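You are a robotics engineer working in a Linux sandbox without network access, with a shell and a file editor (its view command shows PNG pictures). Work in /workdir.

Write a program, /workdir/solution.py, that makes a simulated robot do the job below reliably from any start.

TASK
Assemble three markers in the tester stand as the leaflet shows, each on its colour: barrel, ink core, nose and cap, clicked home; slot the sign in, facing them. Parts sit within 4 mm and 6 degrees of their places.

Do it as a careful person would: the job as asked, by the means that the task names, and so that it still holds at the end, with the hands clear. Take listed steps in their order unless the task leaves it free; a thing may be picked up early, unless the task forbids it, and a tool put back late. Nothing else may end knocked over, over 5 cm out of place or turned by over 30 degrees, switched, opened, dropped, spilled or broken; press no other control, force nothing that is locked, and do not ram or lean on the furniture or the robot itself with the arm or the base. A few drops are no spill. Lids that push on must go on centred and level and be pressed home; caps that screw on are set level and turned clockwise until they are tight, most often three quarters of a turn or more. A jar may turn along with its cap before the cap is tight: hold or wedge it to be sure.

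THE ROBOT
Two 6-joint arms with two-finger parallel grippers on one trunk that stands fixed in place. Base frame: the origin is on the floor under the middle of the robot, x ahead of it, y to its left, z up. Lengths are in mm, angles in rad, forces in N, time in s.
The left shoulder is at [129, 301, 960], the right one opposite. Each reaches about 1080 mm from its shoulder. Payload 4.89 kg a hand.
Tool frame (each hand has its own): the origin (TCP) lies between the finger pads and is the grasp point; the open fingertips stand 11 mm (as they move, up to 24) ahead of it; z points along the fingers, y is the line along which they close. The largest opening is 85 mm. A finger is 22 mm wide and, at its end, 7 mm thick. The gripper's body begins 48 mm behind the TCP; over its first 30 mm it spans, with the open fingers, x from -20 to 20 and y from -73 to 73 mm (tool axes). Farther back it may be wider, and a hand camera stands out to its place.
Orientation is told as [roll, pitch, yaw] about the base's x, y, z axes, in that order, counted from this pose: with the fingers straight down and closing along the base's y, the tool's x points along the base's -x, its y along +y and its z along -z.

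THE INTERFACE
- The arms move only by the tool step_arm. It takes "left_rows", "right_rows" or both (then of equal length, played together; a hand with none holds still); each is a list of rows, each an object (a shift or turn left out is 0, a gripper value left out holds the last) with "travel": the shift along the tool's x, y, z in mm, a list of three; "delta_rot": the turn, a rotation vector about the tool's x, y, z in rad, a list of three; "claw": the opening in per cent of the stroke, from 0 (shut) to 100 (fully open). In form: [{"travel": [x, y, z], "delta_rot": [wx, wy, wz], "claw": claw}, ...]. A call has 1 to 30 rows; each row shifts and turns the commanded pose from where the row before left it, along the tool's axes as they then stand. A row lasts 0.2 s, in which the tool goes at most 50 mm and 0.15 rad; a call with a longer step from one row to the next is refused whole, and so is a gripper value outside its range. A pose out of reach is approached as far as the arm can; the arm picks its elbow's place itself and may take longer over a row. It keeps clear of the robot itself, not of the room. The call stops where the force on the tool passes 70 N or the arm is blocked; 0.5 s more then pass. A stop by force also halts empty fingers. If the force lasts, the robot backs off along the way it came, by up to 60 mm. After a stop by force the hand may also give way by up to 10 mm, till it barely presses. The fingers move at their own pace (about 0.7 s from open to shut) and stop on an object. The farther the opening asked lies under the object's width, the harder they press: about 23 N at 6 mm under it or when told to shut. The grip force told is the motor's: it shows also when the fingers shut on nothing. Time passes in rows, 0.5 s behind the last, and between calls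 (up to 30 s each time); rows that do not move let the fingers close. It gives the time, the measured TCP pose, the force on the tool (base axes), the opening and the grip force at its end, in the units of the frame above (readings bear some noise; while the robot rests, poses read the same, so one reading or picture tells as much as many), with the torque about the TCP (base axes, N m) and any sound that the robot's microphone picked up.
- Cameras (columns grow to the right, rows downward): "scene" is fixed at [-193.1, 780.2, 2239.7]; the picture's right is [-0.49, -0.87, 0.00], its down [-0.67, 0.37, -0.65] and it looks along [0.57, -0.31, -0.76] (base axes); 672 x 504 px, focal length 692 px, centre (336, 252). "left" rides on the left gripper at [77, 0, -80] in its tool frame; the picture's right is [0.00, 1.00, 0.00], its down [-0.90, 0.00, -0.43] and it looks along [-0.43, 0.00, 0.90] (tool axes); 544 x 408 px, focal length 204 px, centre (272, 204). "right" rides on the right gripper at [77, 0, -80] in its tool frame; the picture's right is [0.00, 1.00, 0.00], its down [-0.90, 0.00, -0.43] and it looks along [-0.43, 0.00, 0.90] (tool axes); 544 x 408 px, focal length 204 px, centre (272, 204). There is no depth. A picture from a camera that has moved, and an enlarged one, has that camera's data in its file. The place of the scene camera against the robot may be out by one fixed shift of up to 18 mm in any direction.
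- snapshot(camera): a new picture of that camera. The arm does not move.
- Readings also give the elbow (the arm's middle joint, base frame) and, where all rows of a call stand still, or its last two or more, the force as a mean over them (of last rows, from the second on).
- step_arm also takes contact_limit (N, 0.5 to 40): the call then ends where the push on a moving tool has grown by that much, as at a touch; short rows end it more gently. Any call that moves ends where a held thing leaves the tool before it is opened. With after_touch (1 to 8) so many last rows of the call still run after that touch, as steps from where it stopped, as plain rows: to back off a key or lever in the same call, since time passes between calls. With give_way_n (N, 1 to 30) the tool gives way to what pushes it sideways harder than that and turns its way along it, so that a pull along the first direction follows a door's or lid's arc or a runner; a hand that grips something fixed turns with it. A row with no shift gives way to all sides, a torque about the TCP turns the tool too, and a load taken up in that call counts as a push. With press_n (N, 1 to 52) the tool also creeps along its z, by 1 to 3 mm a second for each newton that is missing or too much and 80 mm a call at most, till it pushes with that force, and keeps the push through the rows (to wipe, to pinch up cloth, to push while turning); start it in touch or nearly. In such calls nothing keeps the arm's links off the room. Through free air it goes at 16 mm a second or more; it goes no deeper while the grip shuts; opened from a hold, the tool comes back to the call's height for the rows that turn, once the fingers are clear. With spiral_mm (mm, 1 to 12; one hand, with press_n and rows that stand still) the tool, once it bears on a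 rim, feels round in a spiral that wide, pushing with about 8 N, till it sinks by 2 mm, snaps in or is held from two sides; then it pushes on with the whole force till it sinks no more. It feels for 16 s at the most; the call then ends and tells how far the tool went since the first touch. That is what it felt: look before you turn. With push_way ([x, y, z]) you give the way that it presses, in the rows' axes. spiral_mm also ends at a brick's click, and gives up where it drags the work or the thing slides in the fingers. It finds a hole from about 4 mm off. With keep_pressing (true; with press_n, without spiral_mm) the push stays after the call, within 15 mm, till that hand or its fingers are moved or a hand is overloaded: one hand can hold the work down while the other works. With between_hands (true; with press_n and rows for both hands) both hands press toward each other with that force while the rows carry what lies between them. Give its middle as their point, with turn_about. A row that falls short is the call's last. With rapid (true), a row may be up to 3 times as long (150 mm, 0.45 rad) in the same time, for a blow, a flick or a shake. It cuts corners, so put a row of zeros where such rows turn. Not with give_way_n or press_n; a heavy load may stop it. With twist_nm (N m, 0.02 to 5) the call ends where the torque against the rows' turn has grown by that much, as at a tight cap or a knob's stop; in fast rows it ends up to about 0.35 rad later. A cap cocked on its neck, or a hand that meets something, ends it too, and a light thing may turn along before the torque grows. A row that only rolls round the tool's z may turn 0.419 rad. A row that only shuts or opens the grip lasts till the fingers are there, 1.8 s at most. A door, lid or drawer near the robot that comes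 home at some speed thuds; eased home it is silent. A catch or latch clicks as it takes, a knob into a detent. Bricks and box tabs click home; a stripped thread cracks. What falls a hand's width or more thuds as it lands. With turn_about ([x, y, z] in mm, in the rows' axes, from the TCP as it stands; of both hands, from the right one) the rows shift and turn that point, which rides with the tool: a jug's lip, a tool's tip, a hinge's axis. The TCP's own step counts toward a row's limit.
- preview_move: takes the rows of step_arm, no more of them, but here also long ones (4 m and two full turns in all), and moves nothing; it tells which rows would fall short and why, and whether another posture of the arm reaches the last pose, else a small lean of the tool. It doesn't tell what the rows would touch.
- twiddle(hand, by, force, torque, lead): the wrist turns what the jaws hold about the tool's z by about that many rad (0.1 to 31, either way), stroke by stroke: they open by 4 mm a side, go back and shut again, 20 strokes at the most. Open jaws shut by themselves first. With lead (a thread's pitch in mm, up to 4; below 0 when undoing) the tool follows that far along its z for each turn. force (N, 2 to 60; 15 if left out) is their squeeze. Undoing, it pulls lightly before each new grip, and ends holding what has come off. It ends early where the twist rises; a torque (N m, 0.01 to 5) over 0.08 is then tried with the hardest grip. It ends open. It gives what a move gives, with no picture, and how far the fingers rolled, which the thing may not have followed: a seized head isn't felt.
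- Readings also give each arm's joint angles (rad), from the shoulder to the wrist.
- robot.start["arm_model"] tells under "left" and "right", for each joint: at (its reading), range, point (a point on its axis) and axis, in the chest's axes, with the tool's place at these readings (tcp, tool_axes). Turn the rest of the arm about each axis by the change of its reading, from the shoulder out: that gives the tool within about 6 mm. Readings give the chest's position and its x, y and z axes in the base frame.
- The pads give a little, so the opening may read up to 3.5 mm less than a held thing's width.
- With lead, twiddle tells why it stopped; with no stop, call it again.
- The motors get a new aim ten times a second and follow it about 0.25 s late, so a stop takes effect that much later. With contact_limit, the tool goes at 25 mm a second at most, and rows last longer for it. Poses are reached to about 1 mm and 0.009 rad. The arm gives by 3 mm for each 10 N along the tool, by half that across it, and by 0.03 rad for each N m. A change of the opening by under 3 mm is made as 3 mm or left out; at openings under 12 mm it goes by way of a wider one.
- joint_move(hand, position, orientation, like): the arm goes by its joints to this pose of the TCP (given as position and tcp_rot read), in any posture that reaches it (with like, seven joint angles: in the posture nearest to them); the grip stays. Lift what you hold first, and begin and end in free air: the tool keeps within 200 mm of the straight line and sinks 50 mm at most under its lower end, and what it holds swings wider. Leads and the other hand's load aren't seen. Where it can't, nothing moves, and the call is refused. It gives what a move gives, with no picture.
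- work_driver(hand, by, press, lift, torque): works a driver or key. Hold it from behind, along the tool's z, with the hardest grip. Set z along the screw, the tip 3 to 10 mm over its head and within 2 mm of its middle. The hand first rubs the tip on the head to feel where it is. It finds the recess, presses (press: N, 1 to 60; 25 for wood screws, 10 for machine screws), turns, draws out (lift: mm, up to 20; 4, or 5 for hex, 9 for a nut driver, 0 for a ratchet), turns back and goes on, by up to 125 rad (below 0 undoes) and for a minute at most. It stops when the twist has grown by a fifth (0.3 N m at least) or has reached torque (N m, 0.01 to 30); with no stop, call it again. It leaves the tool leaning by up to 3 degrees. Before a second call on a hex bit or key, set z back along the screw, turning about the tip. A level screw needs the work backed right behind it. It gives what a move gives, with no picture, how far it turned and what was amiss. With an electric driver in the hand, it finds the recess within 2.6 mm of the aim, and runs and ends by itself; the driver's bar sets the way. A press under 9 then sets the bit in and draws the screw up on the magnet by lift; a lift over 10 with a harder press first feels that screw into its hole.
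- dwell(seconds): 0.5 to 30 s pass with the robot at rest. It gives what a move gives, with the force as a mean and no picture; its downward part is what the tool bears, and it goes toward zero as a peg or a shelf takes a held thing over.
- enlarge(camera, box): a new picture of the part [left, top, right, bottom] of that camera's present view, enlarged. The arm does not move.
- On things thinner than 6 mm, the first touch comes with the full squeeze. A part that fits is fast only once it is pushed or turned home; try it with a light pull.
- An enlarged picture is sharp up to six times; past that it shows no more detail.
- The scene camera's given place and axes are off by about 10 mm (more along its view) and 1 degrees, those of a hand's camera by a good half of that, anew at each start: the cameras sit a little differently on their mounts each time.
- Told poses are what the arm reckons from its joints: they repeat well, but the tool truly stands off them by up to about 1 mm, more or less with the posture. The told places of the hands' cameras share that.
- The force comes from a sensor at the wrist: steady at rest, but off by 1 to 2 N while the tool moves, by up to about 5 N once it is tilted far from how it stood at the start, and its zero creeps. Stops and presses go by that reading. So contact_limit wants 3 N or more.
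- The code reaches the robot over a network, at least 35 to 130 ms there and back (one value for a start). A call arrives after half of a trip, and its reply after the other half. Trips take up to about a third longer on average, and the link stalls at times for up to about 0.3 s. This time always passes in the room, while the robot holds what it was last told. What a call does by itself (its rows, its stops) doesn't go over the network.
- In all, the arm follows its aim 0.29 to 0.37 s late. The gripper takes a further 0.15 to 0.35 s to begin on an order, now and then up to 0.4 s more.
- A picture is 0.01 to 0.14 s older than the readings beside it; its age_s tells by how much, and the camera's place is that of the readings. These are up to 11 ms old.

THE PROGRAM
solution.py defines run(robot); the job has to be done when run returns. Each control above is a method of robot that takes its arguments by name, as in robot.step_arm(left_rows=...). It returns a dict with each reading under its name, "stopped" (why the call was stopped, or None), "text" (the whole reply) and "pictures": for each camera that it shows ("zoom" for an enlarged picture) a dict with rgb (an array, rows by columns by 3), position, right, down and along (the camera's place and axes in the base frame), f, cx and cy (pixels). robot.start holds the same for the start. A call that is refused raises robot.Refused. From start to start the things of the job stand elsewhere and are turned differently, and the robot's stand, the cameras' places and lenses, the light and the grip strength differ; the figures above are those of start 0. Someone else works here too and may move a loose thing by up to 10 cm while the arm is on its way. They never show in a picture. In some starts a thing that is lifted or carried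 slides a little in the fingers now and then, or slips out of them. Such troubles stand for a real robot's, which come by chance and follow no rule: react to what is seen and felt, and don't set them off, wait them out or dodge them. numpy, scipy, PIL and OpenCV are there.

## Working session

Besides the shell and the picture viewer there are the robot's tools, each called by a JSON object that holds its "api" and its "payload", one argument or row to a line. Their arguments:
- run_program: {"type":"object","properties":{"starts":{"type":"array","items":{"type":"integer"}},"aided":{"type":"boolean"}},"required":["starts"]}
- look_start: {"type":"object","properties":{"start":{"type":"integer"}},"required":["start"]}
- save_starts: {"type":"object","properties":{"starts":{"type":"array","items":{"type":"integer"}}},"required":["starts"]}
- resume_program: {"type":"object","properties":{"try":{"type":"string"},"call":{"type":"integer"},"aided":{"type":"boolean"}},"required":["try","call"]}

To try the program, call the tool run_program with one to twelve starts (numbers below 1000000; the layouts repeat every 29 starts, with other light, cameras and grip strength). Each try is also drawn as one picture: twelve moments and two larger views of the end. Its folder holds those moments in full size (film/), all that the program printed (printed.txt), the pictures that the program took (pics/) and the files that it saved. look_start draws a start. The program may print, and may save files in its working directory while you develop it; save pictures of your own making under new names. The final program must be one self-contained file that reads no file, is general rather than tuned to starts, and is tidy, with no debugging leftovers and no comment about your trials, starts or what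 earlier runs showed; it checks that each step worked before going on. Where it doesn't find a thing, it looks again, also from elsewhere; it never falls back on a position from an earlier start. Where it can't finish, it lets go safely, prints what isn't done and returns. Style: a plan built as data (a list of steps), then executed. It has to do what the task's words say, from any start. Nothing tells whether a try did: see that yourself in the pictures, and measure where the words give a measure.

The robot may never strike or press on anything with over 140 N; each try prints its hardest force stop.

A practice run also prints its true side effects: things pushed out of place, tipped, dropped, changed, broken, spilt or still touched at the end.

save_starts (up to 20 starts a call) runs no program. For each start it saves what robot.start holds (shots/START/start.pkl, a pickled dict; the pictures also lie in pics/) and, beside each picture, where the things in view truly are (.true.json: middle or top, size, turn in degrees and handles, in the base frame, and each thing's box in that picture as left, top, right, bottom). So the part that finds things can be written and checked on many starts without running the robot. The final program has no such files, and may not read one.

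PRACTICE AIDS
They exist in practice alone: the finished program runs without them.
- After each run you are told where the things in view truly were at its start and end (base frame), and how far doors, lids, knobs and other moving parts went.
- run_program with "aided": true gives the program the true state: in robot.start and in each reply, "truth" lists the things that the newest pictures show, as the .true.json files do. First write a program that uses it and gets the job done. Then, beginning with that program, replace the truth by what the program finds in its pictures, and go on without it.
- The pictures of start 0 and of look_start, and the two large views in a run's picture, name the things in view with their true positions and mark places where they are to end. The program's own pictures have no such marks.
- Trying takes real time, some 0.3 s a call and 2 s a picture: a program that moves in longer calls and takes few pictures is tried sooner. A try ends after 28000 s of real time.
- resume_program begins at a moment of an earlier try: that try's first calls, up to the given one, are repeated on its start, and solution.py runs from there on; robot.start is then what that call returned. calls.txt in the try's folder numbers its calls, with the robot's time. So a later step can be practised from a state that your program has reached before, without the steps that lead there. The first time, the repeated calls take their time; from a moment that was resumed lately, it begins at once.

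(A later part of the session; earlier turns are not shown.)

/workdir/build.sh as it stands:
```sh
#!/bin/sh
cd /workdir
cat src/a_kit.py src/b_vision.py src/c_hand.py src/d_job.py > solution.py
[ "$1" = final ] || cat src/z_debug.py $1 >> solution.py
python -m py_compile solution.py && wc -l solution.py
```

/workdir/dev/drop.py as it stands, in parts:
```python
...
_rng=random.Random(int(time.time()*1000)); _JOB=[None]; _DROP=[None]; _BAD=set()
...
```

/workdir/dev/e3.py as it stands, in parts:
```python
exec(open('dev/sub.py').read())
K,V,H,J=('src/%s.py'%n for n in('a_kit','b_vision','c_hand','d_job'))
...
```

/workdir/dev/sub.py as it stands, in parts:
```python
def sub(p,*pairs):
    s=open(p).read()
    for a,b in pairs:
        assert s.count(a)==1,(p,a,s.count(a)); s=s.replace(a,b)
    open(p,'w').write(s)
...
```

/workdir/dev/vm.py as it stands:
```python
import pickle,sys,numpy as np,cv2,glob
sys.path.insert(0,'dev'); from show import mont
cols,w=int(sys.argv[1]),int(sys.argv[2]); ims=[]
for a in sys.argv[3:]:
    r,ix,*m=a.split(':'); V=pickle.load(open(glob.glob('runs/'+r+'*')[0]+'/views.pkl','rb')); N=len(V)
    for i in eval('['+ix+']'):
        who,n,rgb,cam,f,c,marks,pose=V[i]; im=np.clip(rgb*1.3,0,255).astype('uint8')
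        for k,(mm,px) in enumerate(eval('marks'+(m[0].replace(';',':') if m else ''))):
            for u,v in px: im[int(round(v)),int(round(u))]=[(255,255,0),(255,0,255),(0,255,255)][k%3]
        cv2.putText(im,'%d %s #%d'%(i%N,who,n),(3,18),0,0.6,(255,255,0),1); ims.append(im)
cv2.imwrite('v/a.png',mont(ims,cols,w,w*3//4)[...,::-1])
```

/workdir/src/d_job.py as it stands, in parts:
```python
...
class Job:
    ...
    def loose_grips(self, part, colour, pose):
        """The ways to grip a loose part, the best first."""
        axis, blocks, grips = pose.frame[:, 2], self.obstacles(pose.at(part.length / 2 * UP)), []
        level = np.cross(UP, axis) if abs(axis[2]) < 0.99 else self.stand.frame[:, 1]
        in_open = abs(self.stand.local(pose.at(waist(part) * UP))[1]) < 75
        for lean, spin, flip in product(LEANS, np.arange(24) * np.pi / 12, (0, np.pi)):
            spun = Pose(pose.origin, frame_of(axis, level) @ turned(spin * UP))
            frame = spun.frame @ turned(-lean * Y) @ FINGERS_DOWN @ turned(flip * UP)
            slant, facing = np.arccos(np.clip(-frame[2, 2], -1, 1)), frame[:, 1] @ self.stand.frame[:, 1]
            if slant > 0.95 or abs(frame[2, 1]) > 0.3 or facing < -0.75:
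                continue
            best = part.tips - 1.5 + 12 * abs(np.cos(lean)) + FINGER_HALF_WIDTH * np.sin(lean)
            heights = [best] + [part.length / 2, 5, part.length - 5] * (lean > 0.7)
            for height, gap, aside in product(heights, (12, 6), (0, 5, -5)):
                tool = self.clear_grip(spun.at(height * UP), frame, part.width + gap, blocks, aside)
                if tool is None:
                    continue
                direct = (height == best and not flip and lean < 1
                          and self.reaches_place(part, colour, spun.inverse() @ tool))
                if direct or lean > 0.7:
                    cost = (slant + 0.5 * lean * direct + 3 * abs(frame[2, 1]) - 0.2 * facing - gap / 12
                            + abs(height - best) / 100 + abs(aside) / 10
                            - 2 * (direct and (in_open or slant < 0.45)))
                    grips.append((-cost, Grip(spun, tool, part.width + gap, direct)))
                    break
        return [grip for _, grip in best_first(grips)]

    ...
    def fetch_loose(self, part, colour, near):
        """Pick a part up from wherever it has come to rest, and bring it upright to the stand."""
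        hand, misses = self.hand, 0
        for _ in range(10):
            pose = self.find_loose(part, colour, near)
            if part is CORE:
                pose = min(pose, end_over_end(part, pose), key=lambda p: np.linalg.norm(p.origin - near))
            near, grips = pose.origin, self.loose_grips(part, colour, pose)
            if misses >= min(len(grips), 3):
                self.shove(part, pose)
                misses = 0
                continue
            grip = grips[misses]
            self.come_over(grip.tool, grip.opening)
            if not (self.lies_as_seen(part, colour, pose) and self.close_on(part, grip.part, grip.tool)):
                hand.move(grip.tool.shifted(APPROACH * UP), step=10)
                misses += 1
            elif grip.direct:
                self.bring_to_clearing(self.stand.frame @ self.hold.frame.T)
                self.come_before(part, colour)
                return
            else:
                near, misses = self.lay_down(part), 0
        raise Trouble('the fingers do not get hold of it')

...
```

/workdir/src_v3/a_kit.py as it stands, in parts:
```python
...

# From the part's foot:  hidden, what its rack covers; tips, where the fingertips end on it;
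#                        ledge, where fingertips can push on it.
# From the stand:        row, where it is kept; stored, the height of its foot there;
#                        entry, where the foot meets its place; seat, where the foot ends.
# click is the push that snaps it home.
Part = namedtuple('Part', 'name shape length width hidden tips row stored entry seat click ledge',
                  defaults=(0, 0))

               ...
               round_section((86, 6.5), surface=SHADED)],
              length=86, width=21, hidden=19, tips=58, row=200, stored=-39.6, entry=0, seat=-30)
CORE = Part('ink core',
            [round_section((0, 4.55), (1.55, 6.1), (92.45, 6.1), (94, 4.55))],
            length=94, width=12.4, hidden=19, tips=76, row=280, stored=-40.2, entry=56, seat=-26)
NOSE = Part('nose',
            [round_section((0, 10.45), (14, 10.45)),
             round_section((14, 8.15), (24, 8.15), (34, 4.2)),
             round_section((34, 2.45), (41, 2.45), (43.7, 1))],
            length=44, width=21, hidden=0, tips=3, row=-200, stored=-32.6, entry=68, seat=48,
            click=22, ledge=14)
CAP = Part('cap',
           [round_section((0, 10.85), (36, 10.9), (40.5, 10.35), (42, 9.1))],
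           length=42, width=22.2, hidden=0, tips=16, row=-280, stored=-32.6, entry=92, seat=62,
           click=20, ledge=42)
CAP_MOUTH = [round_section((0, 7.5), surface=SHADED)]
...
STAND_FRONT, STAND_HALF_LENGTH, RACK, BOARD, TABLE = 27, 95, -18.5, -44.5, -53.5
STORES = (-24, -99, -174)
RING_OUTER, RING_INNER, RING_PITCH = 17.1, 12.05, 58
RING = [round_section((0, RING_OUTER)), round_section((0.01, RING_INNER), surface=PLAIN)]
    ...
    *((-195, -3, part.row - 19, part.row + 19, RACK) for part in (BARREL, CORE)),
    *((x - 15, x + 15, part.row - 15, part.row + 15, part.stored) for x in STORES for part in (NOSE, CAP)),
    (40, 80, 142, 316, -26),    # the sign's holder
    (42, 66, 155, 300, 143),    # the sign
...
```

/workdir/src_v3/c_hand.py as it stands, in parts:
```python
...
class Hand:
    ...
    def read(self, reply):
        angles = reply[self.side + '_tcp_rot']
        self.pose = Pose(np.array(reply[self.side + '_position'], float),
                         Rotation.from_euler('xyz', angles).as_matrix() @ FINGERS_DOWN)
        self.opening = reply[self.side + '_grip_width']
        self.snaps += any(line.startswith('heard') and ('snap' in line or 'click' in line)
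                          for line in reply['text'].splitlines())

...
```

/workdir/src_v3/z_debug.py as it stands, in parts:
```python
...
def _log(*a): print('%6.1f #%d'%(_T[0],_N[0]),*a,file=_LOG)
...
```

```bash
cd /workdir && ls dev && cat dev/drop.py && cat > /tmp/e2.py <<'EOF'
exec(open('dev/sub.py').read())
sub('src/a_kit.py',
('''    *((x - 15, x + 15, part.row - 15, part.row + 15, part.stored) for x in STORES for part in (NOSE, CAP)),
''','''    *((x - radius, x + radius, part.row - radius, part.row + radius, part.stored + rise)
      for x, part, (radius, rise) in product(STORES, (NOSE, CAP), PEG)),
'''),
('''STORES = (-24, -99, -174)
''','''STORES, PEG = (-24, -99, -174), ((13, 0), (6, 8))
'''),
('''# From the part's foot:  hidden, what its rack covers; tips, where the fingertips end on it;
#                        ledge, where fingertips can push on it.
''','''# From the part's foot:  hidden, what its rack covers; tips, where the fingertips end on it;
#                        ledge, where its full width ends.
'''),
("""'name shape length width hidden tips row stored entry seat click ledge',
                  defaults=(0, 0))""","""'name shape length width hidden tips ledge row stored entry seat click')"""),
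("hidden=19, tips=58, row=200, stored=-39.6, entry=0, seat=-30)","hidden=19, tips=58, ledge=77.5,\n              row=200, stored=-39.6, entry=0, seat=-30, click=0)"),
("hidden=19, tips=76, row=280, stored=-40.2, entry=56, seat=-26)","hidden=19, tips=76, ledge=94,\n            row=280, stored=-40.2, entry=56, seat=-26, click=0)"),
("""hidden=0, tips=3, row=-200, stored=-32.6, entry=68, seat=48,
            click=22, ledge=14)""","""hidden=0, tips=3, ledge=14,
            row=-200, stored=-32.6, entry=68, seat=48, click=22)"""),
("""hidden=0, tips=16, row=-280, stored=-32.6, entry=92, seat=62,
           click=20, ledge=42)""","""hidden=0, tips=16, ledge=42,
           row=-280, stored=-32.6, entry=92, seat=62, click=20)"""))
sub('src/d_job.py',
("heights = [best] + [part.length / 2, 5, part.length - 5] * (lean > 0.7)","heights = [best] + [part.length / 2, 5, min(part.length - 5, part.ledge + 4)] * (lean > 0.7)"),
("""        hand, misses = self.hand, 0
        for _ in range(10):""","""        hand, misses = self.hand, 0
        for _ in range(20):"""))
EOF
python /tmp/e2.py && ./build.sh
```

```text
base.py
cal1.py
chk.py
drop.py
e1.py
e2.py
e3.py
e4.py
e5.py
e6.py
e7.py
end.py
marg.py
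mont.py
off.py
off2.py
ortho.py
pin.py
rec.py
show.py
sub.py
t1.py
t2.py
t3.py
t37.py
t4.py
t5.py
t6.py
t7.py
t8.py
tint.py
tint2.py
vm.py
vw.py
x_cal.npy

# ---- dev: drop parts on purpose ----
import random
_rng=random.Random(int(time.time()*1000)); _JOB=[None]; _DROP=[None]; _BAD=set()
_fit=Job.fit
def _f(self,part,colour):
    if colour in _BAD: return
    _JOB[0]=self; _DROP[0]=_rng.uniform(5,520); _log('=== FIT',colour,part.name,'drop after %.0f'%_DROP[0])
    try: _fit(self,part,colour)
    except Trouble as e:
        _log('=== FAILED',colour,part.name,e); print('FAILED',colour,part.name,e)
        _BAD.add(colour)
        if self.hold: self.put_down()
        self.hand.rise(self.level(CRUISE))
_play=Hand.play
def _p(self,rows,**o):
    j=_JOB[0]
    if j and j.hold and _DROP[0] is not None and not o:
        for i,r in enumerate(rows):
            _DROP[0]-=np.linalg.norm(r.get('travel',[0,0,0]))
            if _DROP[0]<0:
                _DROP[0]=None; k=max(i-1,0); rows=[dict(r) for r in rows[:i+3]]; rows[k].setdefault('travel',[0,0,0]); rows[k]['claw']=70
                try: _play(self,rows+[{'travel':[0,0,0]}]*2)
                except Lost: pass
                _log('=== DROPPED at',self.pose.origin); raise Lost('dropped on purpose')
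    return _play(self,rows,**o)
Hand.play=_p
PLAN=[s._replace(action=_f) if s.action is _fit else s for s in PLAN]
1479 solution.py
```

```bash
cd /workdir && cat > dev/sdrop.py <<'EOF'
# ---- dev: also drop the sign on purpose (append after drop.py) ----
_slot=Job.slot_sign
def _s(self):
    _JOB[0]=self; _DROP[0]=_rng.uniform(5,300); _log('=== FIT tester sign drop after %.0f'%_DROP[0]); _slot(self)
PLAN=[s._replace(action=_s) if s.action is _slot else s for s in PLAN]
EOF
sed -i "s/rows\[k\]\['claw'\]=70/rows[k]['claw']=70 if self.opening>6 else 14/" dev/drop.py && ./build.sh "dev/drop.py dev/sdrop.py"
```

```text
1512 solution.py
```

{"api": "run_program", "payload": {
  "starts": [19,21,50,51,52,53],
  "aided": true
}}

```text
start 19: the program ran to its end; ended at 906 s after 567 calls; force stops 0; side effects: none; picture: runs/024_start19/film.png
truly, at the start (base frame, mm): red marker barrel middle [870.0, 450.0, 796.0], turned -90.0 degrees; red ink core middle [795.0, 530.0, 800.0], turned -90.0 degrees; green marker barrel middle [720.0, 450.0, 796.0], turned -90.0 degrees; green ink core middle [870.0, 530.0, 800.0], turned -90.0 degrees; blue marker barrel middle [795.0, 450.0, 796.0], turned -90.0 degrees; blue ink core middle [720.0, 530.0, 800.0], turned -90.0 degrees; tester sign middle [946.0, 477.0, 844.0], turned -90.0 degrees; red marker nose middle [870.0, 50.0, 783.0], turned -90.0 degrees; red jumbo cap middle [720.0, -30.0, 782.0], turned -90.0 degrees; green marker nose middle [795.0, 50.0, 783.0], turned -90.0 degrees; green jumbo cap middle [870.0, -30.0, 782.0], turned -90.0 degrees; blue marker nose middle [720.0, 50.0, 783.0], turned -90.0 degrees; blue jumbo cap middle [795.0, -30.0, 782.0], turned -90.0 degrees
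truly, at the end (base frame, mm): red marker barrel middle [895.0, 308.0, 806.0], turned -91.0 degrees; red ink core middle [895.0, 307.0, 814.0], turned -90.0 degrees; green marker barrel middle [893.0, 250.0, 806.0], turned -90.0 degrees; green ink core middle [892.0, 250.0, 814.0], turned -95.0 degrees; blue marker barrel middle [895.0, 192.0, 806.0], turned -90.0 degrees; blue ink core middle [895.0, 192.0, 814.0], turned -90.0 degrees; tester sign middle [993.0, 250.0, 826.0], turned -106.0 degrees; red marker nose middle [895.0, 308.0, 863.0], turned -90.0 degrees; red jumbo cap middle [895.0, 308.0, 876.0], turned -105.0 degrees; green marker nose middle [893.0, 250.0, 863.0], turned -93.0 degrees; green jumbo cap middle [893.0, 250.0, 876.0], turned -109.0 degrees; blue marker nose middle [895.0, 192.0, 863.0], turned -90.0 degrees; blue jumbo cap middle [895.0, 192.0, 876.0], turned -77.0 degrees; marker kit board middle [835.0, 250.0, 757.0], turned -90.0 degrees; tester stand middle [913.0, 250.0, 771.0], turned -90.0 degrees
The red barrel slipped out of the fingers.
The green barrel slipped out of the fingers.
The blue barrel slipped out of the fingers.
The red ink core slipped out of the fingers.
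The green ink core slipped out of the fingers.
The blue ink core slipped out of the fingers.
The red nose slipped out of the fingers.
The green nose slipped out of the fingers.
The blue nose slipped out of the fingers.
The red cap slipped out of the fingers.
The green cap slipped out of the fingers.
The sign slipped out of the fingers.
Could not slot the sign in: it is nowhere to be seen standing.
Not done: slot the sign in.

start 21: the program ran to its end; ended at 955 s after 576 calls; force stops 0; side effects: none; picture: runs/024_start21/film.png
truly, at the start (base frame, mm): red marker barrel middle [870.0, 450.0, 796.0], turned -90.0 degrees; red ink core middle [795.0, 530.0, 800.0], turned -90.0 degrees; green marker barrel middle [720.0, 450.0, 796.0], turned -90.0 degrees; green ink core middle [870.0, 530.0, 800.0], turned -90.0 degrees; blue marker barrel middle [795.0, 450.0, 796.0], turned -90.0 degrees; blue ink core middle [720.0, 530.0, 800.0], turned -90.0 degrees; tester sign middle [946.0, 477.0, 844.0], turned -90.0 degrees; red marker nose middle [870.0, 50.0, 783.0], turned -90.0 degrees; red jumbo cap middle [720.0, -30.0, 782.0], turned -90.0 degrees; green marker nose middle [795.0, 50.0, 783.0], turned -90.0 degrees; green jumbo cap middle [870.0, -30.0, 782.0], turned -90.0 degrees; blue marker nose middle [720.0, 50.0, 783.0], turned -90.0 degrees; blue jumbo cap middle [795.0, -30.0, 782.0], turned -90.0 degrees
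truly, at the end (base frame, mm): red marker barrel middle [895.0, 309.0, 806.0], turned -90.0 degrees; red ink core middle [895.0, 309.0, 814.0], turned -15.0 degrees; green marker barrel middle [895.0, 250.0, 806.0], turned -91.0 degrees; green ink core middle [895.0, 250.0, 814.0], turned -92.0 degrees; blue marker barrel middle [895.0, 192.0, 806.0], turned -90.0 degrees; blue ink core middle [895.0, 193.0, 814.0], turned -90.0 degrees; tester sign middle [988.0, 424.0, 767.0], turned -93.0 degrees; red marker nose middle [895.0, 309.0, 863.0], turned -90.0 degrees; red jumbo cap middle [895.0, 309.0, 876.0], turned -90.0 degrees; green marker nose middle [895.0, 250.0, 863.0], turned -105.0 degrees; green jumbo cap middle [895.0, 250.0, 876.0], turned -90.0 degrees; blue marker nose middle [895.0, 192.0, 863.0], turned -90.0 degrees; blue jumbo cap middle [895.0, 192.0, 876.0], turned 75.0 degrees; marker kit board middle [835.0, 250.0, 757.0], turned -90.0 degrees; tester stand middle [913.0, 250.0, 771.0], turned -90.0 degrees
The red barrel slipped out of the fingers.
The green barrel slipped out of the fingers.
The blue barrel slipped out of the fingers.
The red ink core slipped out of the fingers.
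The green ink core slipped out of the fingers.
The blue ink core slipped out of the fingers.
The red nose slipped out of the fingers.
The green nose slipped out of the fingers.
The blue nose slipped out of the fingers.
The red cap slipped out of the fingers.
The green cap slipped out of the fingers.
The blue cap slipped out of the fingers.
The sign slipped out of the fingers.
Could not slot the sign in: it is nowhere to be seen standing.
Not done: slot the sign in.

start 50: the program ran to its end; ended at 1004 s after 615 calls; force stops 0; side effects: none; picture: runs/024_start50/film.png
truly, at the start (base frame, mm): red marker barrel middle [870.0, 450.0, 796.0], turned -90.0 degrees; red ink core middle [795.0, 530.0, 800.0], turned -90.0 degrees; green marker barrel middle [720.0, 450.0, 796.0], turned -90.0 degrees; green ink core middle [870.0, 530.0, 800.0], turned -90.0 degrees; blue marker barrel middle [795.0, 450.0, 796.0], turned -90.0 degrees; blue ink core middle [720.0, 530.0, 800.0], turned -90.0 degrees; tester sign middle [946.0, 477.0, 844.0], turned -90.0 degrees; red marker nose middle [870.0, 50.0, 783.0], turned -90.0 degrees; red jumbo cap middle [720.0, -30.0, 782.0], turned -90.0 degrees; green marker nose middle [795.0, 50.0, 783.0], turned -90.0 degrees; green jumbo cap middle [870.0, -30.0, 782.0], turned -90.0 degrees; blue marker nose middle [720.0, 50.0, 783.0], turned -90.0 degrees; blue jumbo cap middle [795.0, -30.0, 782.0], turned -90.0 degrees
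truly, at the end (base frame, mm): red marker barrel middle [893.0, 308.0, 806.0], turned -90.0 degrees; red ink core middle [892.0, 307.0, 814.0], turned -91.0 degrees; green marker barrel middle [895.0, 250.0, 806.0], turned -90.0 degrees; green ink core middle [894.0, 250.0, 814.0], turned 13.0 degrees; blue marker barrel middle [895.0, 192.0, 806.0], turned -90.0 degrees; blue ink core middle [895.0, 191.0, 814.0], turned -90.0 degrees; tester sign middle [914.0, 308.0, 872.0], turned -83.0 degrees; red marker nose middle [889.0, 308.0, 863.0], turned -90.0 degrees; red jumbo cap middle [889.0, 308.0, 876.0], turned 178.0 degrees; green marker nose middle [895.0, 250.0, 863.0], turned 106.0 degrees; green jumbo cap middle [895.0, 250.0, 876.0], turned -90.0 degrees; blue marker nose middle [895.0, 192.0, 863.0], turned -90.0 degrees; blue jumbo cap middle [895.0, 192.0, 876.0], turned -90.0 degrees; marker kit board middle [835.0, 250.0, 757.0], turned -90.0 degrees; tester stand middle [913.0, 250.0, 771.0], turned -90.0 degrees
The red barrel slipped out of the fingers.
The green barrel slipped out of the fingers.
The blue barrel slipped out of the fingers.
The red ink core slipped out of the fingers.
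The green ink core slipped out of the fingers.
The blue ink core slipped out of the fingers.
The red nose slipped out of the fingers.
The green nose slipped out of the fingers.
The blue nose slipped out of the fingers.
The red cap slipped out of the fingers.
The red cap slipped out of the fingers.
The green cap slipped out of the fingers.
The blue cap slipped out of the fingers.
The sign slipped out of the fingers.
Could not slot the sign in: it is nowhere to be seen standing.
Not done: slot the sign in.

start 51: the program ran to its end; ended at 844 s after 524 calls; force stops 0; side effects: none; picture: runs/024_start51/film.png
truly, at the start (base frame, mm): red marker barrel middle [820.0, 500.0, 796.0], turned -90.0 degrees; red ink core middle [745.0, 580.0, 800.0], turned -90.0 degrees; green marker barrel middle [670.0, 500.0, 796.0], turned -90.0 degrees; green ink core middle [820.0, 580.0, 800.0], turned -90.0 degrees; blue marker barrel middle [745.0, 500.0, 796.0], turned -90.0 degrees; blue ink core middle [670.0, 580.0, 800.0], turned -90.0 degrees; tester sign middle [896.0, 527.0, 844.0], turned -90.0 degrees; red marker nose middle [820.0, 100.0, 783.0], turned -90.0 degrees; red jumbo cap middle [670.0, 20.0, 782.0], turned -90.0 degrees; green marker nose middle [745.0, 100.0, 783.0], turned -90.0 degrees; green jumbo cap middle [820.0, 20.0, 782.0], turned -90.0 degrees; blue marker nose middle [670.0, 100.0, 783.0], turned -90.0 degrees; blue jumbo cap middle [745.0, 20.0, 782.0], turned -90.0 degrees; marker kit board middle [785.0, 300.0, 757.0], turned -90.0 degrees
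truly, at the end (base frame, mm): red marker barrel middle [845.0, 359.0, 806.0], turned -120.0 degrees; red ink core middle [845.0, 358.0, 814.0], turned -88.0 degrees; green marker barrel middle [845.0, 300.0, 806.0], turned -90.0 degrees; green ink core middle [844.0, 300.0, 814.0], turned 15.0 degrees; blue marker barrel middle [677.0, 343.0, 760.0], turned -42.0 degrees; blue ink core middle [670.0, 580.0, 800.0], turned -90.0 degrees; tester sign middle [794.0, 451.0, 786.0], turned -91.0 degrees; red marker nose middle [845.0, 359.0, 863.0], turned -169.0 degrees; red jumbo cap middle [845.0, 359.0, 876.0], turned -93.0 degrees; green marker nose middle [845.0, 300.0, 863.0], turned -89.0 degrees; green jumbo cap middle [845.0, 300.0, 876.0], turned -90.0 degrees; blue marker nose middle [670.0, 100.0, 783.0], turned -90.0 degrees; blue jumbo cap middle [745.0, 20.0, 782.0], turned -90.0 degrees; marker kit board middle [785.0, 300.0, 757.0], turned -90.0 degrees; tester stand middle [864.0, 300.0, 771.0], turned -90.0 degrees
The red barrel slipped out of the fingers.
The green barrel slipped out of the fingers.
The blue barrel slipped out of the fingers.
FAILED blue barrel it is nowhere to be seen
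The red ink core slipped out of the fingers.
The green ink core slipped out of the fingers.
The red nose slipped out of the fingers.
The red cap slipped out of the fingers.
The green cap slipped out of the fingers.
The sign slipped out of the fingers.
Could not slot the sign in: it is nowhere to be seen standing.
Not done: slot the sign in.

start 52: the program ran to its end; ended at 1024 s after 617 calls; force stops 0; side effects: none; picture: runs/024_start52/film.png
truly, at the start (base frame, mm): red marker barrel middle [870.0, 500.0, 796.0], turned -90.0 degrees; red ink core middle [795.0, 580.0, 800.0], turned -90.0 degrees; green marker barrel middle [720.0, 500.0, 796.0], turned -90.0 degrees; green ink core middle [870.0, 580.0, 800.0], turned -90.0 degrees; blue marker barrel middle [795.0, 500.0, 796.0], turned -90.0 degrees; blue ink core middle [720.0, 580.0, 800.0], turned -90.0 degrees; tester sign middle [946.0, 527.0, 844.0], turned -90.0 degrees; red marker nose middle [870.0, 100.0, 783.0], turned -90.0 degrees; red jumbo cap middle [720.0, 20.0, 782.0], turned -90.0 degrees; green marker nose middle [795.0, 100.0, 783.0], turned -90.0 degrees; green jumbo cap middle [870.0, 20.0, 782.0], turned -90.0 degrees; blue marker nose middle [720.0, 100.0, 783.0], turned -90.0 degrees; blue jumbo cap middle [795.0, 20.0, 782.0], turned -90.0 degrees
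truly, at the end (base frame, mm): red marker barrel middle [894.0, 359.0, 806.0], turned -97.0 degrees; red ink core middle [894.0, 358.0, 814.0], turned -11.0 degrees; green marker barrel middle [894.0, 301.0, 806.0], turned -90.0 degrees; green ink core middle [894.0, 301.0, 814.0], turned -89.0 degrees; blue marker barrel middle [894.0, 242.0, 806.0], turned -16.0 degrees; blue ink core middle [894.0, 243.0, 814.0], turned -91.0 degrees; tester sign middle [852.0, 518.0, 776.0], turned -95.0 degrees; red marker nose middle [894.0, 359.0, 863.0], turned -90.0 degrees; red jumbo cap middle [894.0, 359.0, 876.0], turned -91.0 degrees; green marker nose middle [894.0, 301.0, 863.0], turned -92.0 degrees; green jumbo cap middle [894.0, 301.0, 876.0], turned -91.0 degrees; blue marker nose middle [894.0, 242.0, 863.0], turned -91.0 degrees; blue jumbo cap middle [894.0, 242.0, 876.0], turned -89.0 degrees; marker kit board middle [835.0, 300.0, 757.0], turned -90.0 degrees; tester stand middle [913.0, 300.0, 771.0], turned -90.0 degrees
The red barrel slipped out of the fingers.
The green barrel slipped out of the fingers.
The blue barrel slipped out of the fingers.
The red ink core slipped out of the fingers.
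The green ink core slipped out of the fingers.
The blue ink core slipped out of the fingers.
The red nose slipped out of the fingers.
The green nose slipped out of the fingers.
The blue nose slipped out of the fingers.
The red cap slipped out of the fingers.
The green cap slipped out of the fingers.
The blue cap slipped out of the fingers.
The sign slipped out of the fingers.
Could not slot the sign in: it is nowhere to be seen standing.
Not done: slot the sign in.

start 53: the program ran to its end; ended at 1104 s after 656 calls; force stops 0; side effects: none; picture: runs/024_start53/film.png
truly, at the start (base frame, mm): red marker barrel middle [820.0, 500.0, 796.0], turned -90.0 degrees; red ink core middle [745.0, 580.0, 800.0], turned -90.0 degrees; green marker barrel middle [670.0, 500.0, 796.0], turned -90.0 degrees; green ink core middle [820.0, 580.0, 800.0], turned -90.0 degrees; blue marker barrel middle [745.0, 500.0, 796.0], turned -90.0 degrees; blue ink core middle [670.0, 580.0, 800.0], turned -90.0 degrees; tester sign middle [896.0, 527.0, 844.0], turned -90.0 degrees; red marker nose middle [820.0, 100.0, 783.0], turned -90.0 degrees; red jumbo cap middle [670.0, 20.0, 782.0], turned -90.0 degrees; green marker nose middle [745.0, 100.0, 783.0], turned -90.0 degrees; green jumbo cap middle [820.0, 20.0, 782.0], turned -90.0 degrees; blue marker nose middle [670.0, 100.0, 783.0], turned -90.0 degrees; blue jumbo cap middle [745.0, 20.0, 782.0], turned -90.0 degrees
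truly, at the end (base frame, mm): red marker barrel middle [844.0, 359.0, 806.0], turned -90.0 degrees; red ink core middle [844.0, 358.0, 814.0], turned 15.0 degrees; green marker barrel middle [845.0, 301.0, 806.0], turned -89.0 degrees; green ink core middle [845.0, 300.0, 814.0], turned -90.0 degrees; blue marker barrel middle [844.0, 242.0, 806.0], turned -89.0 degrees; blue ink core middle [845.0, 243.0, 814.0], turned -88.0 degrees; tester sign middle [811.0, 574.0, 776.0], turned 174.0 degrees; red marker nose middle [844.0, 359.0, 863.0], turned -60.0 degrees; red jumbo cap middle [844.0, 359.0, 876.0], turned -90.0 degrees; green marker nose middle [845.0, 301.0, 863.0], turned -90.0 degrees; green jumbo cap middle [845.0, 301.0, 876.0], turned -90.0 degrees; blue marker nose middle [844.0, 242.0, 863.0], turned 135.0 degrees; blue jumbo cap middle [844.0, 242.0, 876.0], turned -54.0 degrees; marker kit board middle [785.0, 300.0, 757.0], turned -90.0 degrees; tester stand middle [863.0, 300.0, 771.0], turned -90.0 degrees
The red barrel slipped out of the fingers.
The green barrel slipped out of the fingers.
The blue barrel slipped out of the fingers.
The red ink core slipped out of the fingers.
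The green ink core slipped out of the fingers.
The blue ink core slipped out of the fingers.
The red nose slipped out of the fingers.
The green nose slipped out of the fingers.
The blue nose slipped out of the fingers.
The red cap slipped out of the fingers.
The green cap slipped out of the fingers.
The blue cap slipped out of the fingers.
The sign slipped out of the fingers.
Could not slot the sign in: it is nowhere to be seen standing.
Not done: slot the sign in.
```

```bash
cd /workdir && for s in 19 21 50 51 52 53; do echo == $s; sed -n '/=== FIT tester/,$p' runs/024_start$s/log.txt | grep "TRUTH tester\|DROPPED\|grip \|TEXT" | cut -c1-150 | head -12; done; sed -n '/=== FIT blue barrel/,/=== FAILED/p' runs/024_start51/log.txt | grep -v " look " | cut -c1-200 | head -30
```

```text
== 19
 846.6 #527    grip 0 w 2.9 f 19.9
 846.6 #528       TRUTH tester sign [943.0, 478.0, 877.0] 4 -90.0
 848.7 #529       TRUTH tester sign [926.0, 247.0, 907.0] 2 -90.0
 852.5 #530       TRUTH tester sign [928.0, 248.0, 897.0] 2 -90.0
 853.7 #532       TRUTH tester sign [942.0, 253.0, 884.0] 5 -90.0
 855.7 #532 === DROPPED at [943.4 305.5 943.2]
 855.7 #533       TRUTH tester sign [944.0, 253.0, 884.0] 6 -90.0
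 857.0 #533    grip 25 w 24.8 f 0.1
 857.0 #534       TRUTH tester sign [940.0, 253.0, 884.0] 3 -88.0
 858.7 #535       TRUTH tester sign [993.0, 250.0, 826.0] 70 -106.0
== 21
 900.0 #539    grip 0 w 2.8 f 36.2
 900.0 #540       TRUTH tester sign [944.0, 477.0, 878.0] 4 -90.0
 902.1 #541       TRUTH tester sign [986.0, 424.0, 768.0] 104 -93.0
 904.7 #541 === DROPPED at [930.  414.6 962. ]
 904.7 #542       TRUTH tester sign [988.0, 424.0, 767.0] 106 -93.0
 906.0 #542    grip 25 w 24.8 f 0.1
== 50
 947.5 #578       TRUTH tester sign [950.0, 477.0, 844.0] 1 -90.0
 948.9 #578    grip 0 w 3.6 f 31.7
 948.9 #579       TRUTH tester sign [956.0, 477.0, 879.0] 5 -90.0
 951.0 #580       TRUTH tester sign [927.0, 309.0, 884.0] 3 -95.0
 954.7 #580 === DROPPED at [925.7 297.  960.5]
 954.7 #581       TRUTH tester sign [923.0, 309.0, 884.0] 5 -95.0
 956.0 #581    grip 25 w 24.8 f 0.0
 957.5 #583       TRUTH tester sign [914.0, 308.0, 872.0] 30 -83.0
== 51
 787.6 #486    grip 0 w 2.8 f 21.4
 787.6 #487       TRUTH tester sign [894.0, 528.0, 877.0] 4 -90.0
 789.7 #488       TRUTH tester sign [794.0, 452.0, 787.0] 92 -91.0
 793.2 #488 === DROPPED at [875.7 365.5 962.1]
 794.3 #489    grip 25 w 24.8 f 0.1
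== 52
 968.5 #580    grip 0 w 4.0 f 17.8
 968.5 #581       TRUTH tester sign [955.0, 528.0, 877.0] 4 -90.0
 970.6 #582       TRUTH tester sign [942.0, 511.0, 862.0] 2 -94.0
 972.9 #582 === DROPPED at [938.8 485.2 963. ]
 972.9 #583       TRUTH tester sign [938.0, 511.0, 862.0] 5 -94.0
 974.1 #583    grip 25 w 24.9 f 0.0
 974.1 #584       TRUTH tester sign [852.0, 518.0, 776.0] 90 -95.0
== 53
1046.7 #619    grip 0 w 2.6 f 29.2
1046.7 #620       TRUTH tester sign [894.0, 526.0, 878.0] 4 -90.0
1048.8 #621       TRUTH tester sign [811.0, 574.0, 776.0] 90 174.0
1052.1 #621 === DROPPED at [878.2 387.2 963. ]
1053.5 #622    grip 25 w 24.8 f 0.0
 197.3 #120 === FIT blue barrel drop after 454
 197.3 #120    spot_part blue barrel view 24 []
 197.3 #120    spot_part blue barrel view 15 [[745.0, 500.0, 754.0]]
 201.7 #123     refine take blue d [-0.1  -0.15  0.02] deg [0.   0.01 0.  ] share 0.81 at [744.66 500.14 754.46]
 203.4 #125     refine take blue d [-0.15  0.05  0.05] deg [ 0.02 -0.01  0.  ] share 0.96 at [744.51 500.19 754.51]
 206.0 #126    feel True err [-0.11  0.14 -0.21] F [ 0.3 -0.2  1. ] w 41.2
 207.3 #127    settle err [-0.11  0.14 -0.21] deg [ 0.02 -0.   -0.06] stretch 588
 208.6 #128    grip 0 w 20.9 f 27.0
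 208.6 #128    close_on True
 208.6 #128    take blue barrel True
 208.6 #129       TRUTH blue marker barrel [745.0, 500.0, 827.0] 0 -90.0
 210.5 #130       TRUTH blue marker barrel [780.0, 241.0, 890.0] 0 -90.0
 215.8 #131       TRUTH blue marker barrel [852.0, 243.0, 890.0] 0 -90.0
 217.9 #132     refine measure_hold blue d [0.26 0.24 0.19] deg [ 0.33 -0.15 -0.  ] share 0.99 at [852.06 243.18 848.79]
 217.9 #133     refine measure_place blue d [-0.12 -0.03 -0.  ] deg [ 0.  0. -0.] share 1.00 at [844.07 242.38 794.04]
 217.9 #134       TRUTH blue marker barrel [731.0, 294.0, 760.0] 90 -42.0
 219.9 #134 === DROPPED at [844.1 241.8 878.4]
 219.9 #135       TRUTH blue marker barrel [678.0, 342.0, 760.0] 90 -42.0
 221.4 #135    grip 41 w 40.7 f 0.0
 224.4 #138     refine excess blue d [-0.03 -0.22 -0.  ] deg [ 0.  0. -0.] share 0.99 at [844.05 242.17 794.04]
 224.4 #138     refine excess blue d [ 0.   -0.19 -0.13] deg [ 0. -0. -0.] share 0.04 at [844.05 241.98 793.91]
 226.6 #140     refine excess blue d [-0.08 -0.07 -0.  ] deg [ 0. -0. -0.] share 1.00 at [844.04 242.28 794.04]
 226.6 #140     refine excess blue d [0. 0. 0.] deg [0. 0. 0.] share 0.00 at [844.04 242.28 794.04]
 226.6 #140    excess blue barrel None
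 235.3 #147     search_loose near [825. 242. 760.] 0.8s [('0.07', [0.47, -0.31, -0.83]), ('0.07', [0.46, 0.29, -0.84]), ('0.07', [0.48, 0.28, -0.83]), ('0.07', [0.47, 0.31, -0.83])]
 235.3 #147    match_obscured ['0.00', '0.04', '0.01', '0.02', '0.00']
 241.3 #151     search_loose near [870. 243. 760.] 0.4s [('0.06', [0.33, 0.33, -0.88]), ('0.06', [0.36, 0.0, -0.93]), ('0.06', [0.34, -0.32, -0.88]), ('0.06', [0.37, -0.28, -0.89])]
 241.3 #151    match_obscured ['0.00', '0.02', '0.05', '0.02', '0.00']
 248.5 #157     search_loose near [695. 362. 760.] 0.7s [('0.35', [0.67, 0.74, -0.08]), ('0.32', [0.67, 0.74, -0.03]), ('0.31', [0.67, 0.74, -0.05]), ('0.30', [0.67, 0.74, -0.04])]
 248.5 #157    match_obscured ['0.00', '0.10', '0.00', '0.09', '0.00']
```

View /workdir/runs/024_start19/film.png

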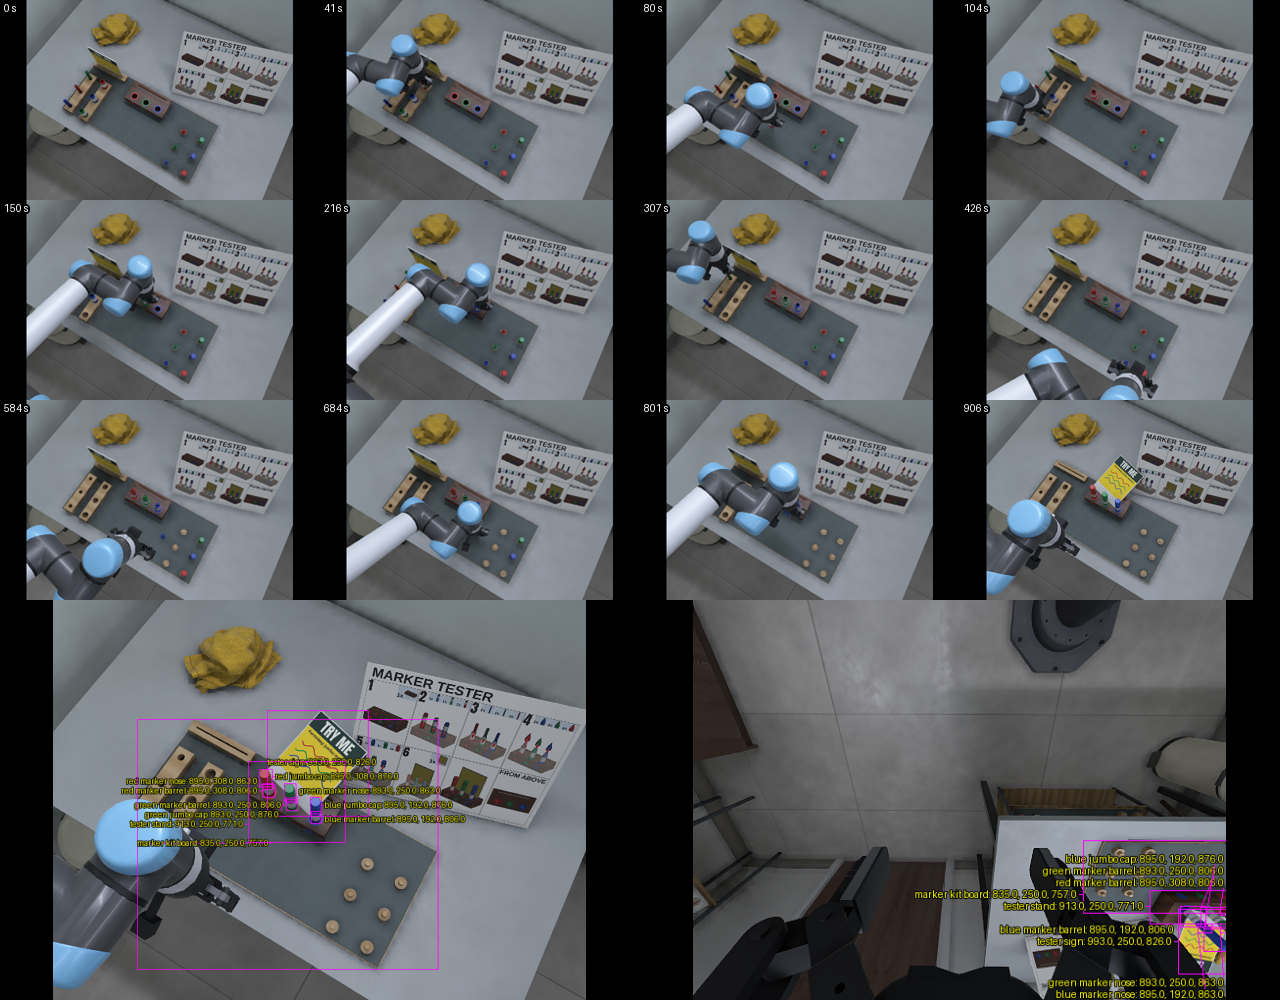

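```bash
cd /workdir && ls runs/023_start46; sed -n 313,316p runs/023_start46/calls.txt | cut -c1-400; for s in 40 41 44 45 46; do grep -B4 "left the tool" runs/023_start$s/log.txt | cut -c1-130; echo; done; grep -n "look" runs/024_start51/log.txt | awk '$3=="#155"||$3=="#157"'
```

```text
calls.txt
extra.pkl
film
film.png
log.txt
pics
printed.txt
solution.py
views.pkl
313 544.5 s step_arm
314 545.6 s step_arm
315 547.2 s step_arm
316 549.9 s step_arm
 239.9 #145    close_on True
 239.9 #145    take blue ink core True
 239.9 #146       TRUTH blue ink core [670.0, 630.0, 831.0] 0 -90.0
 241.8 #147       TRUTH blue ink core [778.0, 427.0, 796.0] 0 -103.0
 247.8 #147    TEXT ['stopped in row 27 (left hand): the held thing left the tool; the commanded pose is now the measured one']
--
 387.6 #232    close_on True
 387.6 #232    take blue nose True
 387.6 #233       TRUTH blue marker nose [670.0, 150.0, 806.0] 0 -90.0
 389.3 #234       TRUTH blue marker nose [763.0, 172.0, 758.0] 103 -112.0
 391.2 #234    TEXT ['stopped in row 7 (left hand): the held thing left the tool; the commanded pose is now the measured one']

 150.7 #98    close_on True
 150.7 #98    take red ink core True
 150.7 #99       TRUTH red ink core [745.0, 530.0, 831.0] 0 -90.0
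 152.6 #100       TRUTH red ink core [779.0, 308.0, 796.0] 1 -77.0
 159.3 #100    TEXT ['stopped in row 30 (left hand): the held thing left the tool; the commanded pose is now the measured one']
--
 300.0 #180    close_on True
 300.0 #180    take red nose True
 300.0 #181       TRUTH red marker nose [820.0, 51.0, 807.0] 0 -90.0
 301.6 #182       TRUTH red marker nose [787.0, 300.0, 771.0] 0 -104.0
 306.4 #182    TEXT ['stopped in row 22 (left hand): the held thing left the tool; the commanded pose is now the measured one']

 358.6 #207    close_on True
 358.6 #207    take blue nose True
 358.6 #208       TRUTH blue marker nose [670.0, 100.0, 807.0] 0 -90.0
 360.4 #209       TRUTH blue marker nose [778.0, 203.0, 773.0] 24 -69.0
 363.5 #209    TEXT ['stopped in row 11 (left hand): the held thing left the tool; the commanded pose is now the measured one']

 464.8 #276    close_on True
 464.8 #276    take blue cap True
 464.8 #277       TRUTH blue jumbo cap [746.0, 20.0, 805.0] 0 -90.0
 466.5 #278       TRUTH blue jumbo cap [770.0, 147.0, 770.0] 0 -101.0
 469.1 #278    TEXT ['stopped in row 11 (left hand): the held thing left the tool; the commanded pose is now the measured one']

 468.1 #274    close_on True
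 468.1 #274    take blue cap True
 468.1 #275       TRUTH blue jumbo cap [745.0, 20.0, 786.0] 1 -104.0
 469.8 #276       TRUTH blue jumbo cap [753.0, 50.0, 766.0] 111 46.0
 471.1 #276    TEXT ['stopped in row 4 (left hand): the held thing left the tool; the commanded pose is now the measured one']
--
 534.9 #311       TRUTH blue jumbo cap [735.0, 294.0, 786.0] 90 0.0
 536.6 #312       TRUTH blue jumbo cap [743.0, 300.0, 846.0] 2 -135.0
 541.9 #313       TRUTH blue jumbo cap [777.0, 242.0, 941.0] 1 -135.0
 544.5 #314       TRUTH blue jumbo cap [779.0, 248.0, 760.0] 90 -81.0
 545.6 #314    TEXT ['heard: thud', 'stopped in row 4 (left hand): the held thing left the tool; the commanded pose is now the mea

163: 245.9 #155    look 43 measure_loose
164: 248.5 #157    look 44 measure_loose
```

```bash
cd /workdir && python dev/vm.py 2 640 "024_start51:43,44"; sed -n '/=== FIT blue barrel/,/=== FAILED/p' runs/024_start51/log.txt | grep "search_loose" | cut -c1-140
```

```text
 235.3 #147     search_loose near [825. 242. 760.] 0.8s [('0.07', [0.47, -0.31, -0.83]), ('0.07', [0.46, 0.29, -0.84]), ('0.07', [0.48, 0.28
 241.3 #151     search_loose near [870. 243. 760.] 0.4s [('0.06', [0.33, 0.33, -0.88]), ('0.06', [0.36, 0.0, -0.93]), ('0.06', [0.34, -0.32,
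 248.5 #157     search_loose near [695. 362. 760.] 0.7s [('0.35', [0.67, 0.74, -0.08]), ('0.32', [0.67, 0.74, -0.03]), ('0.31', [0.67, 0.74,
 254.6 #161     search_loose near [654. 318. 760.] 0.7s [('0.34', [0.68, 0.74, -0.03]), ('0.34', [0.68, 0.73, -0.02]), ('0.26', [0.61, 0.7, 
 263.1 #167     search_loose near [759.  10. 760.] 0.4s [('0.38', [-0.01, 0.01, -1.0]), ('0.36', [-0.01, 0.01, -1.0]), ('0.36', [-0.01, 0.01
 267.4 #171     search_loose near [1147.  142.  760.] 0.0s []
 274.7 #177     search_loose near [675. 102. 760.] 0.7s [('0.42', [-0.05, -0.0, -1.0]), ('0.41', [-0.05, -0.0, -1.0]), ('0.41', [-0.05, -0.0
 288.5 #187     search_loose near [727. 608. 760.] 0.4s [('0.15', [0.01, 0.05, -1.0]), ('0.11', [-0.01, -0.04, -1.0]), ('0.11', [0.15, 0.43,
 295.6 #193     search_loose near [698. 589. 760.] 0.4s [('0.13', [0.0, 0.0, -1.0]), ('0.11', [0.21, 0.38, -0.9]), ('0.10', [0.21, 0.38, -0.
```

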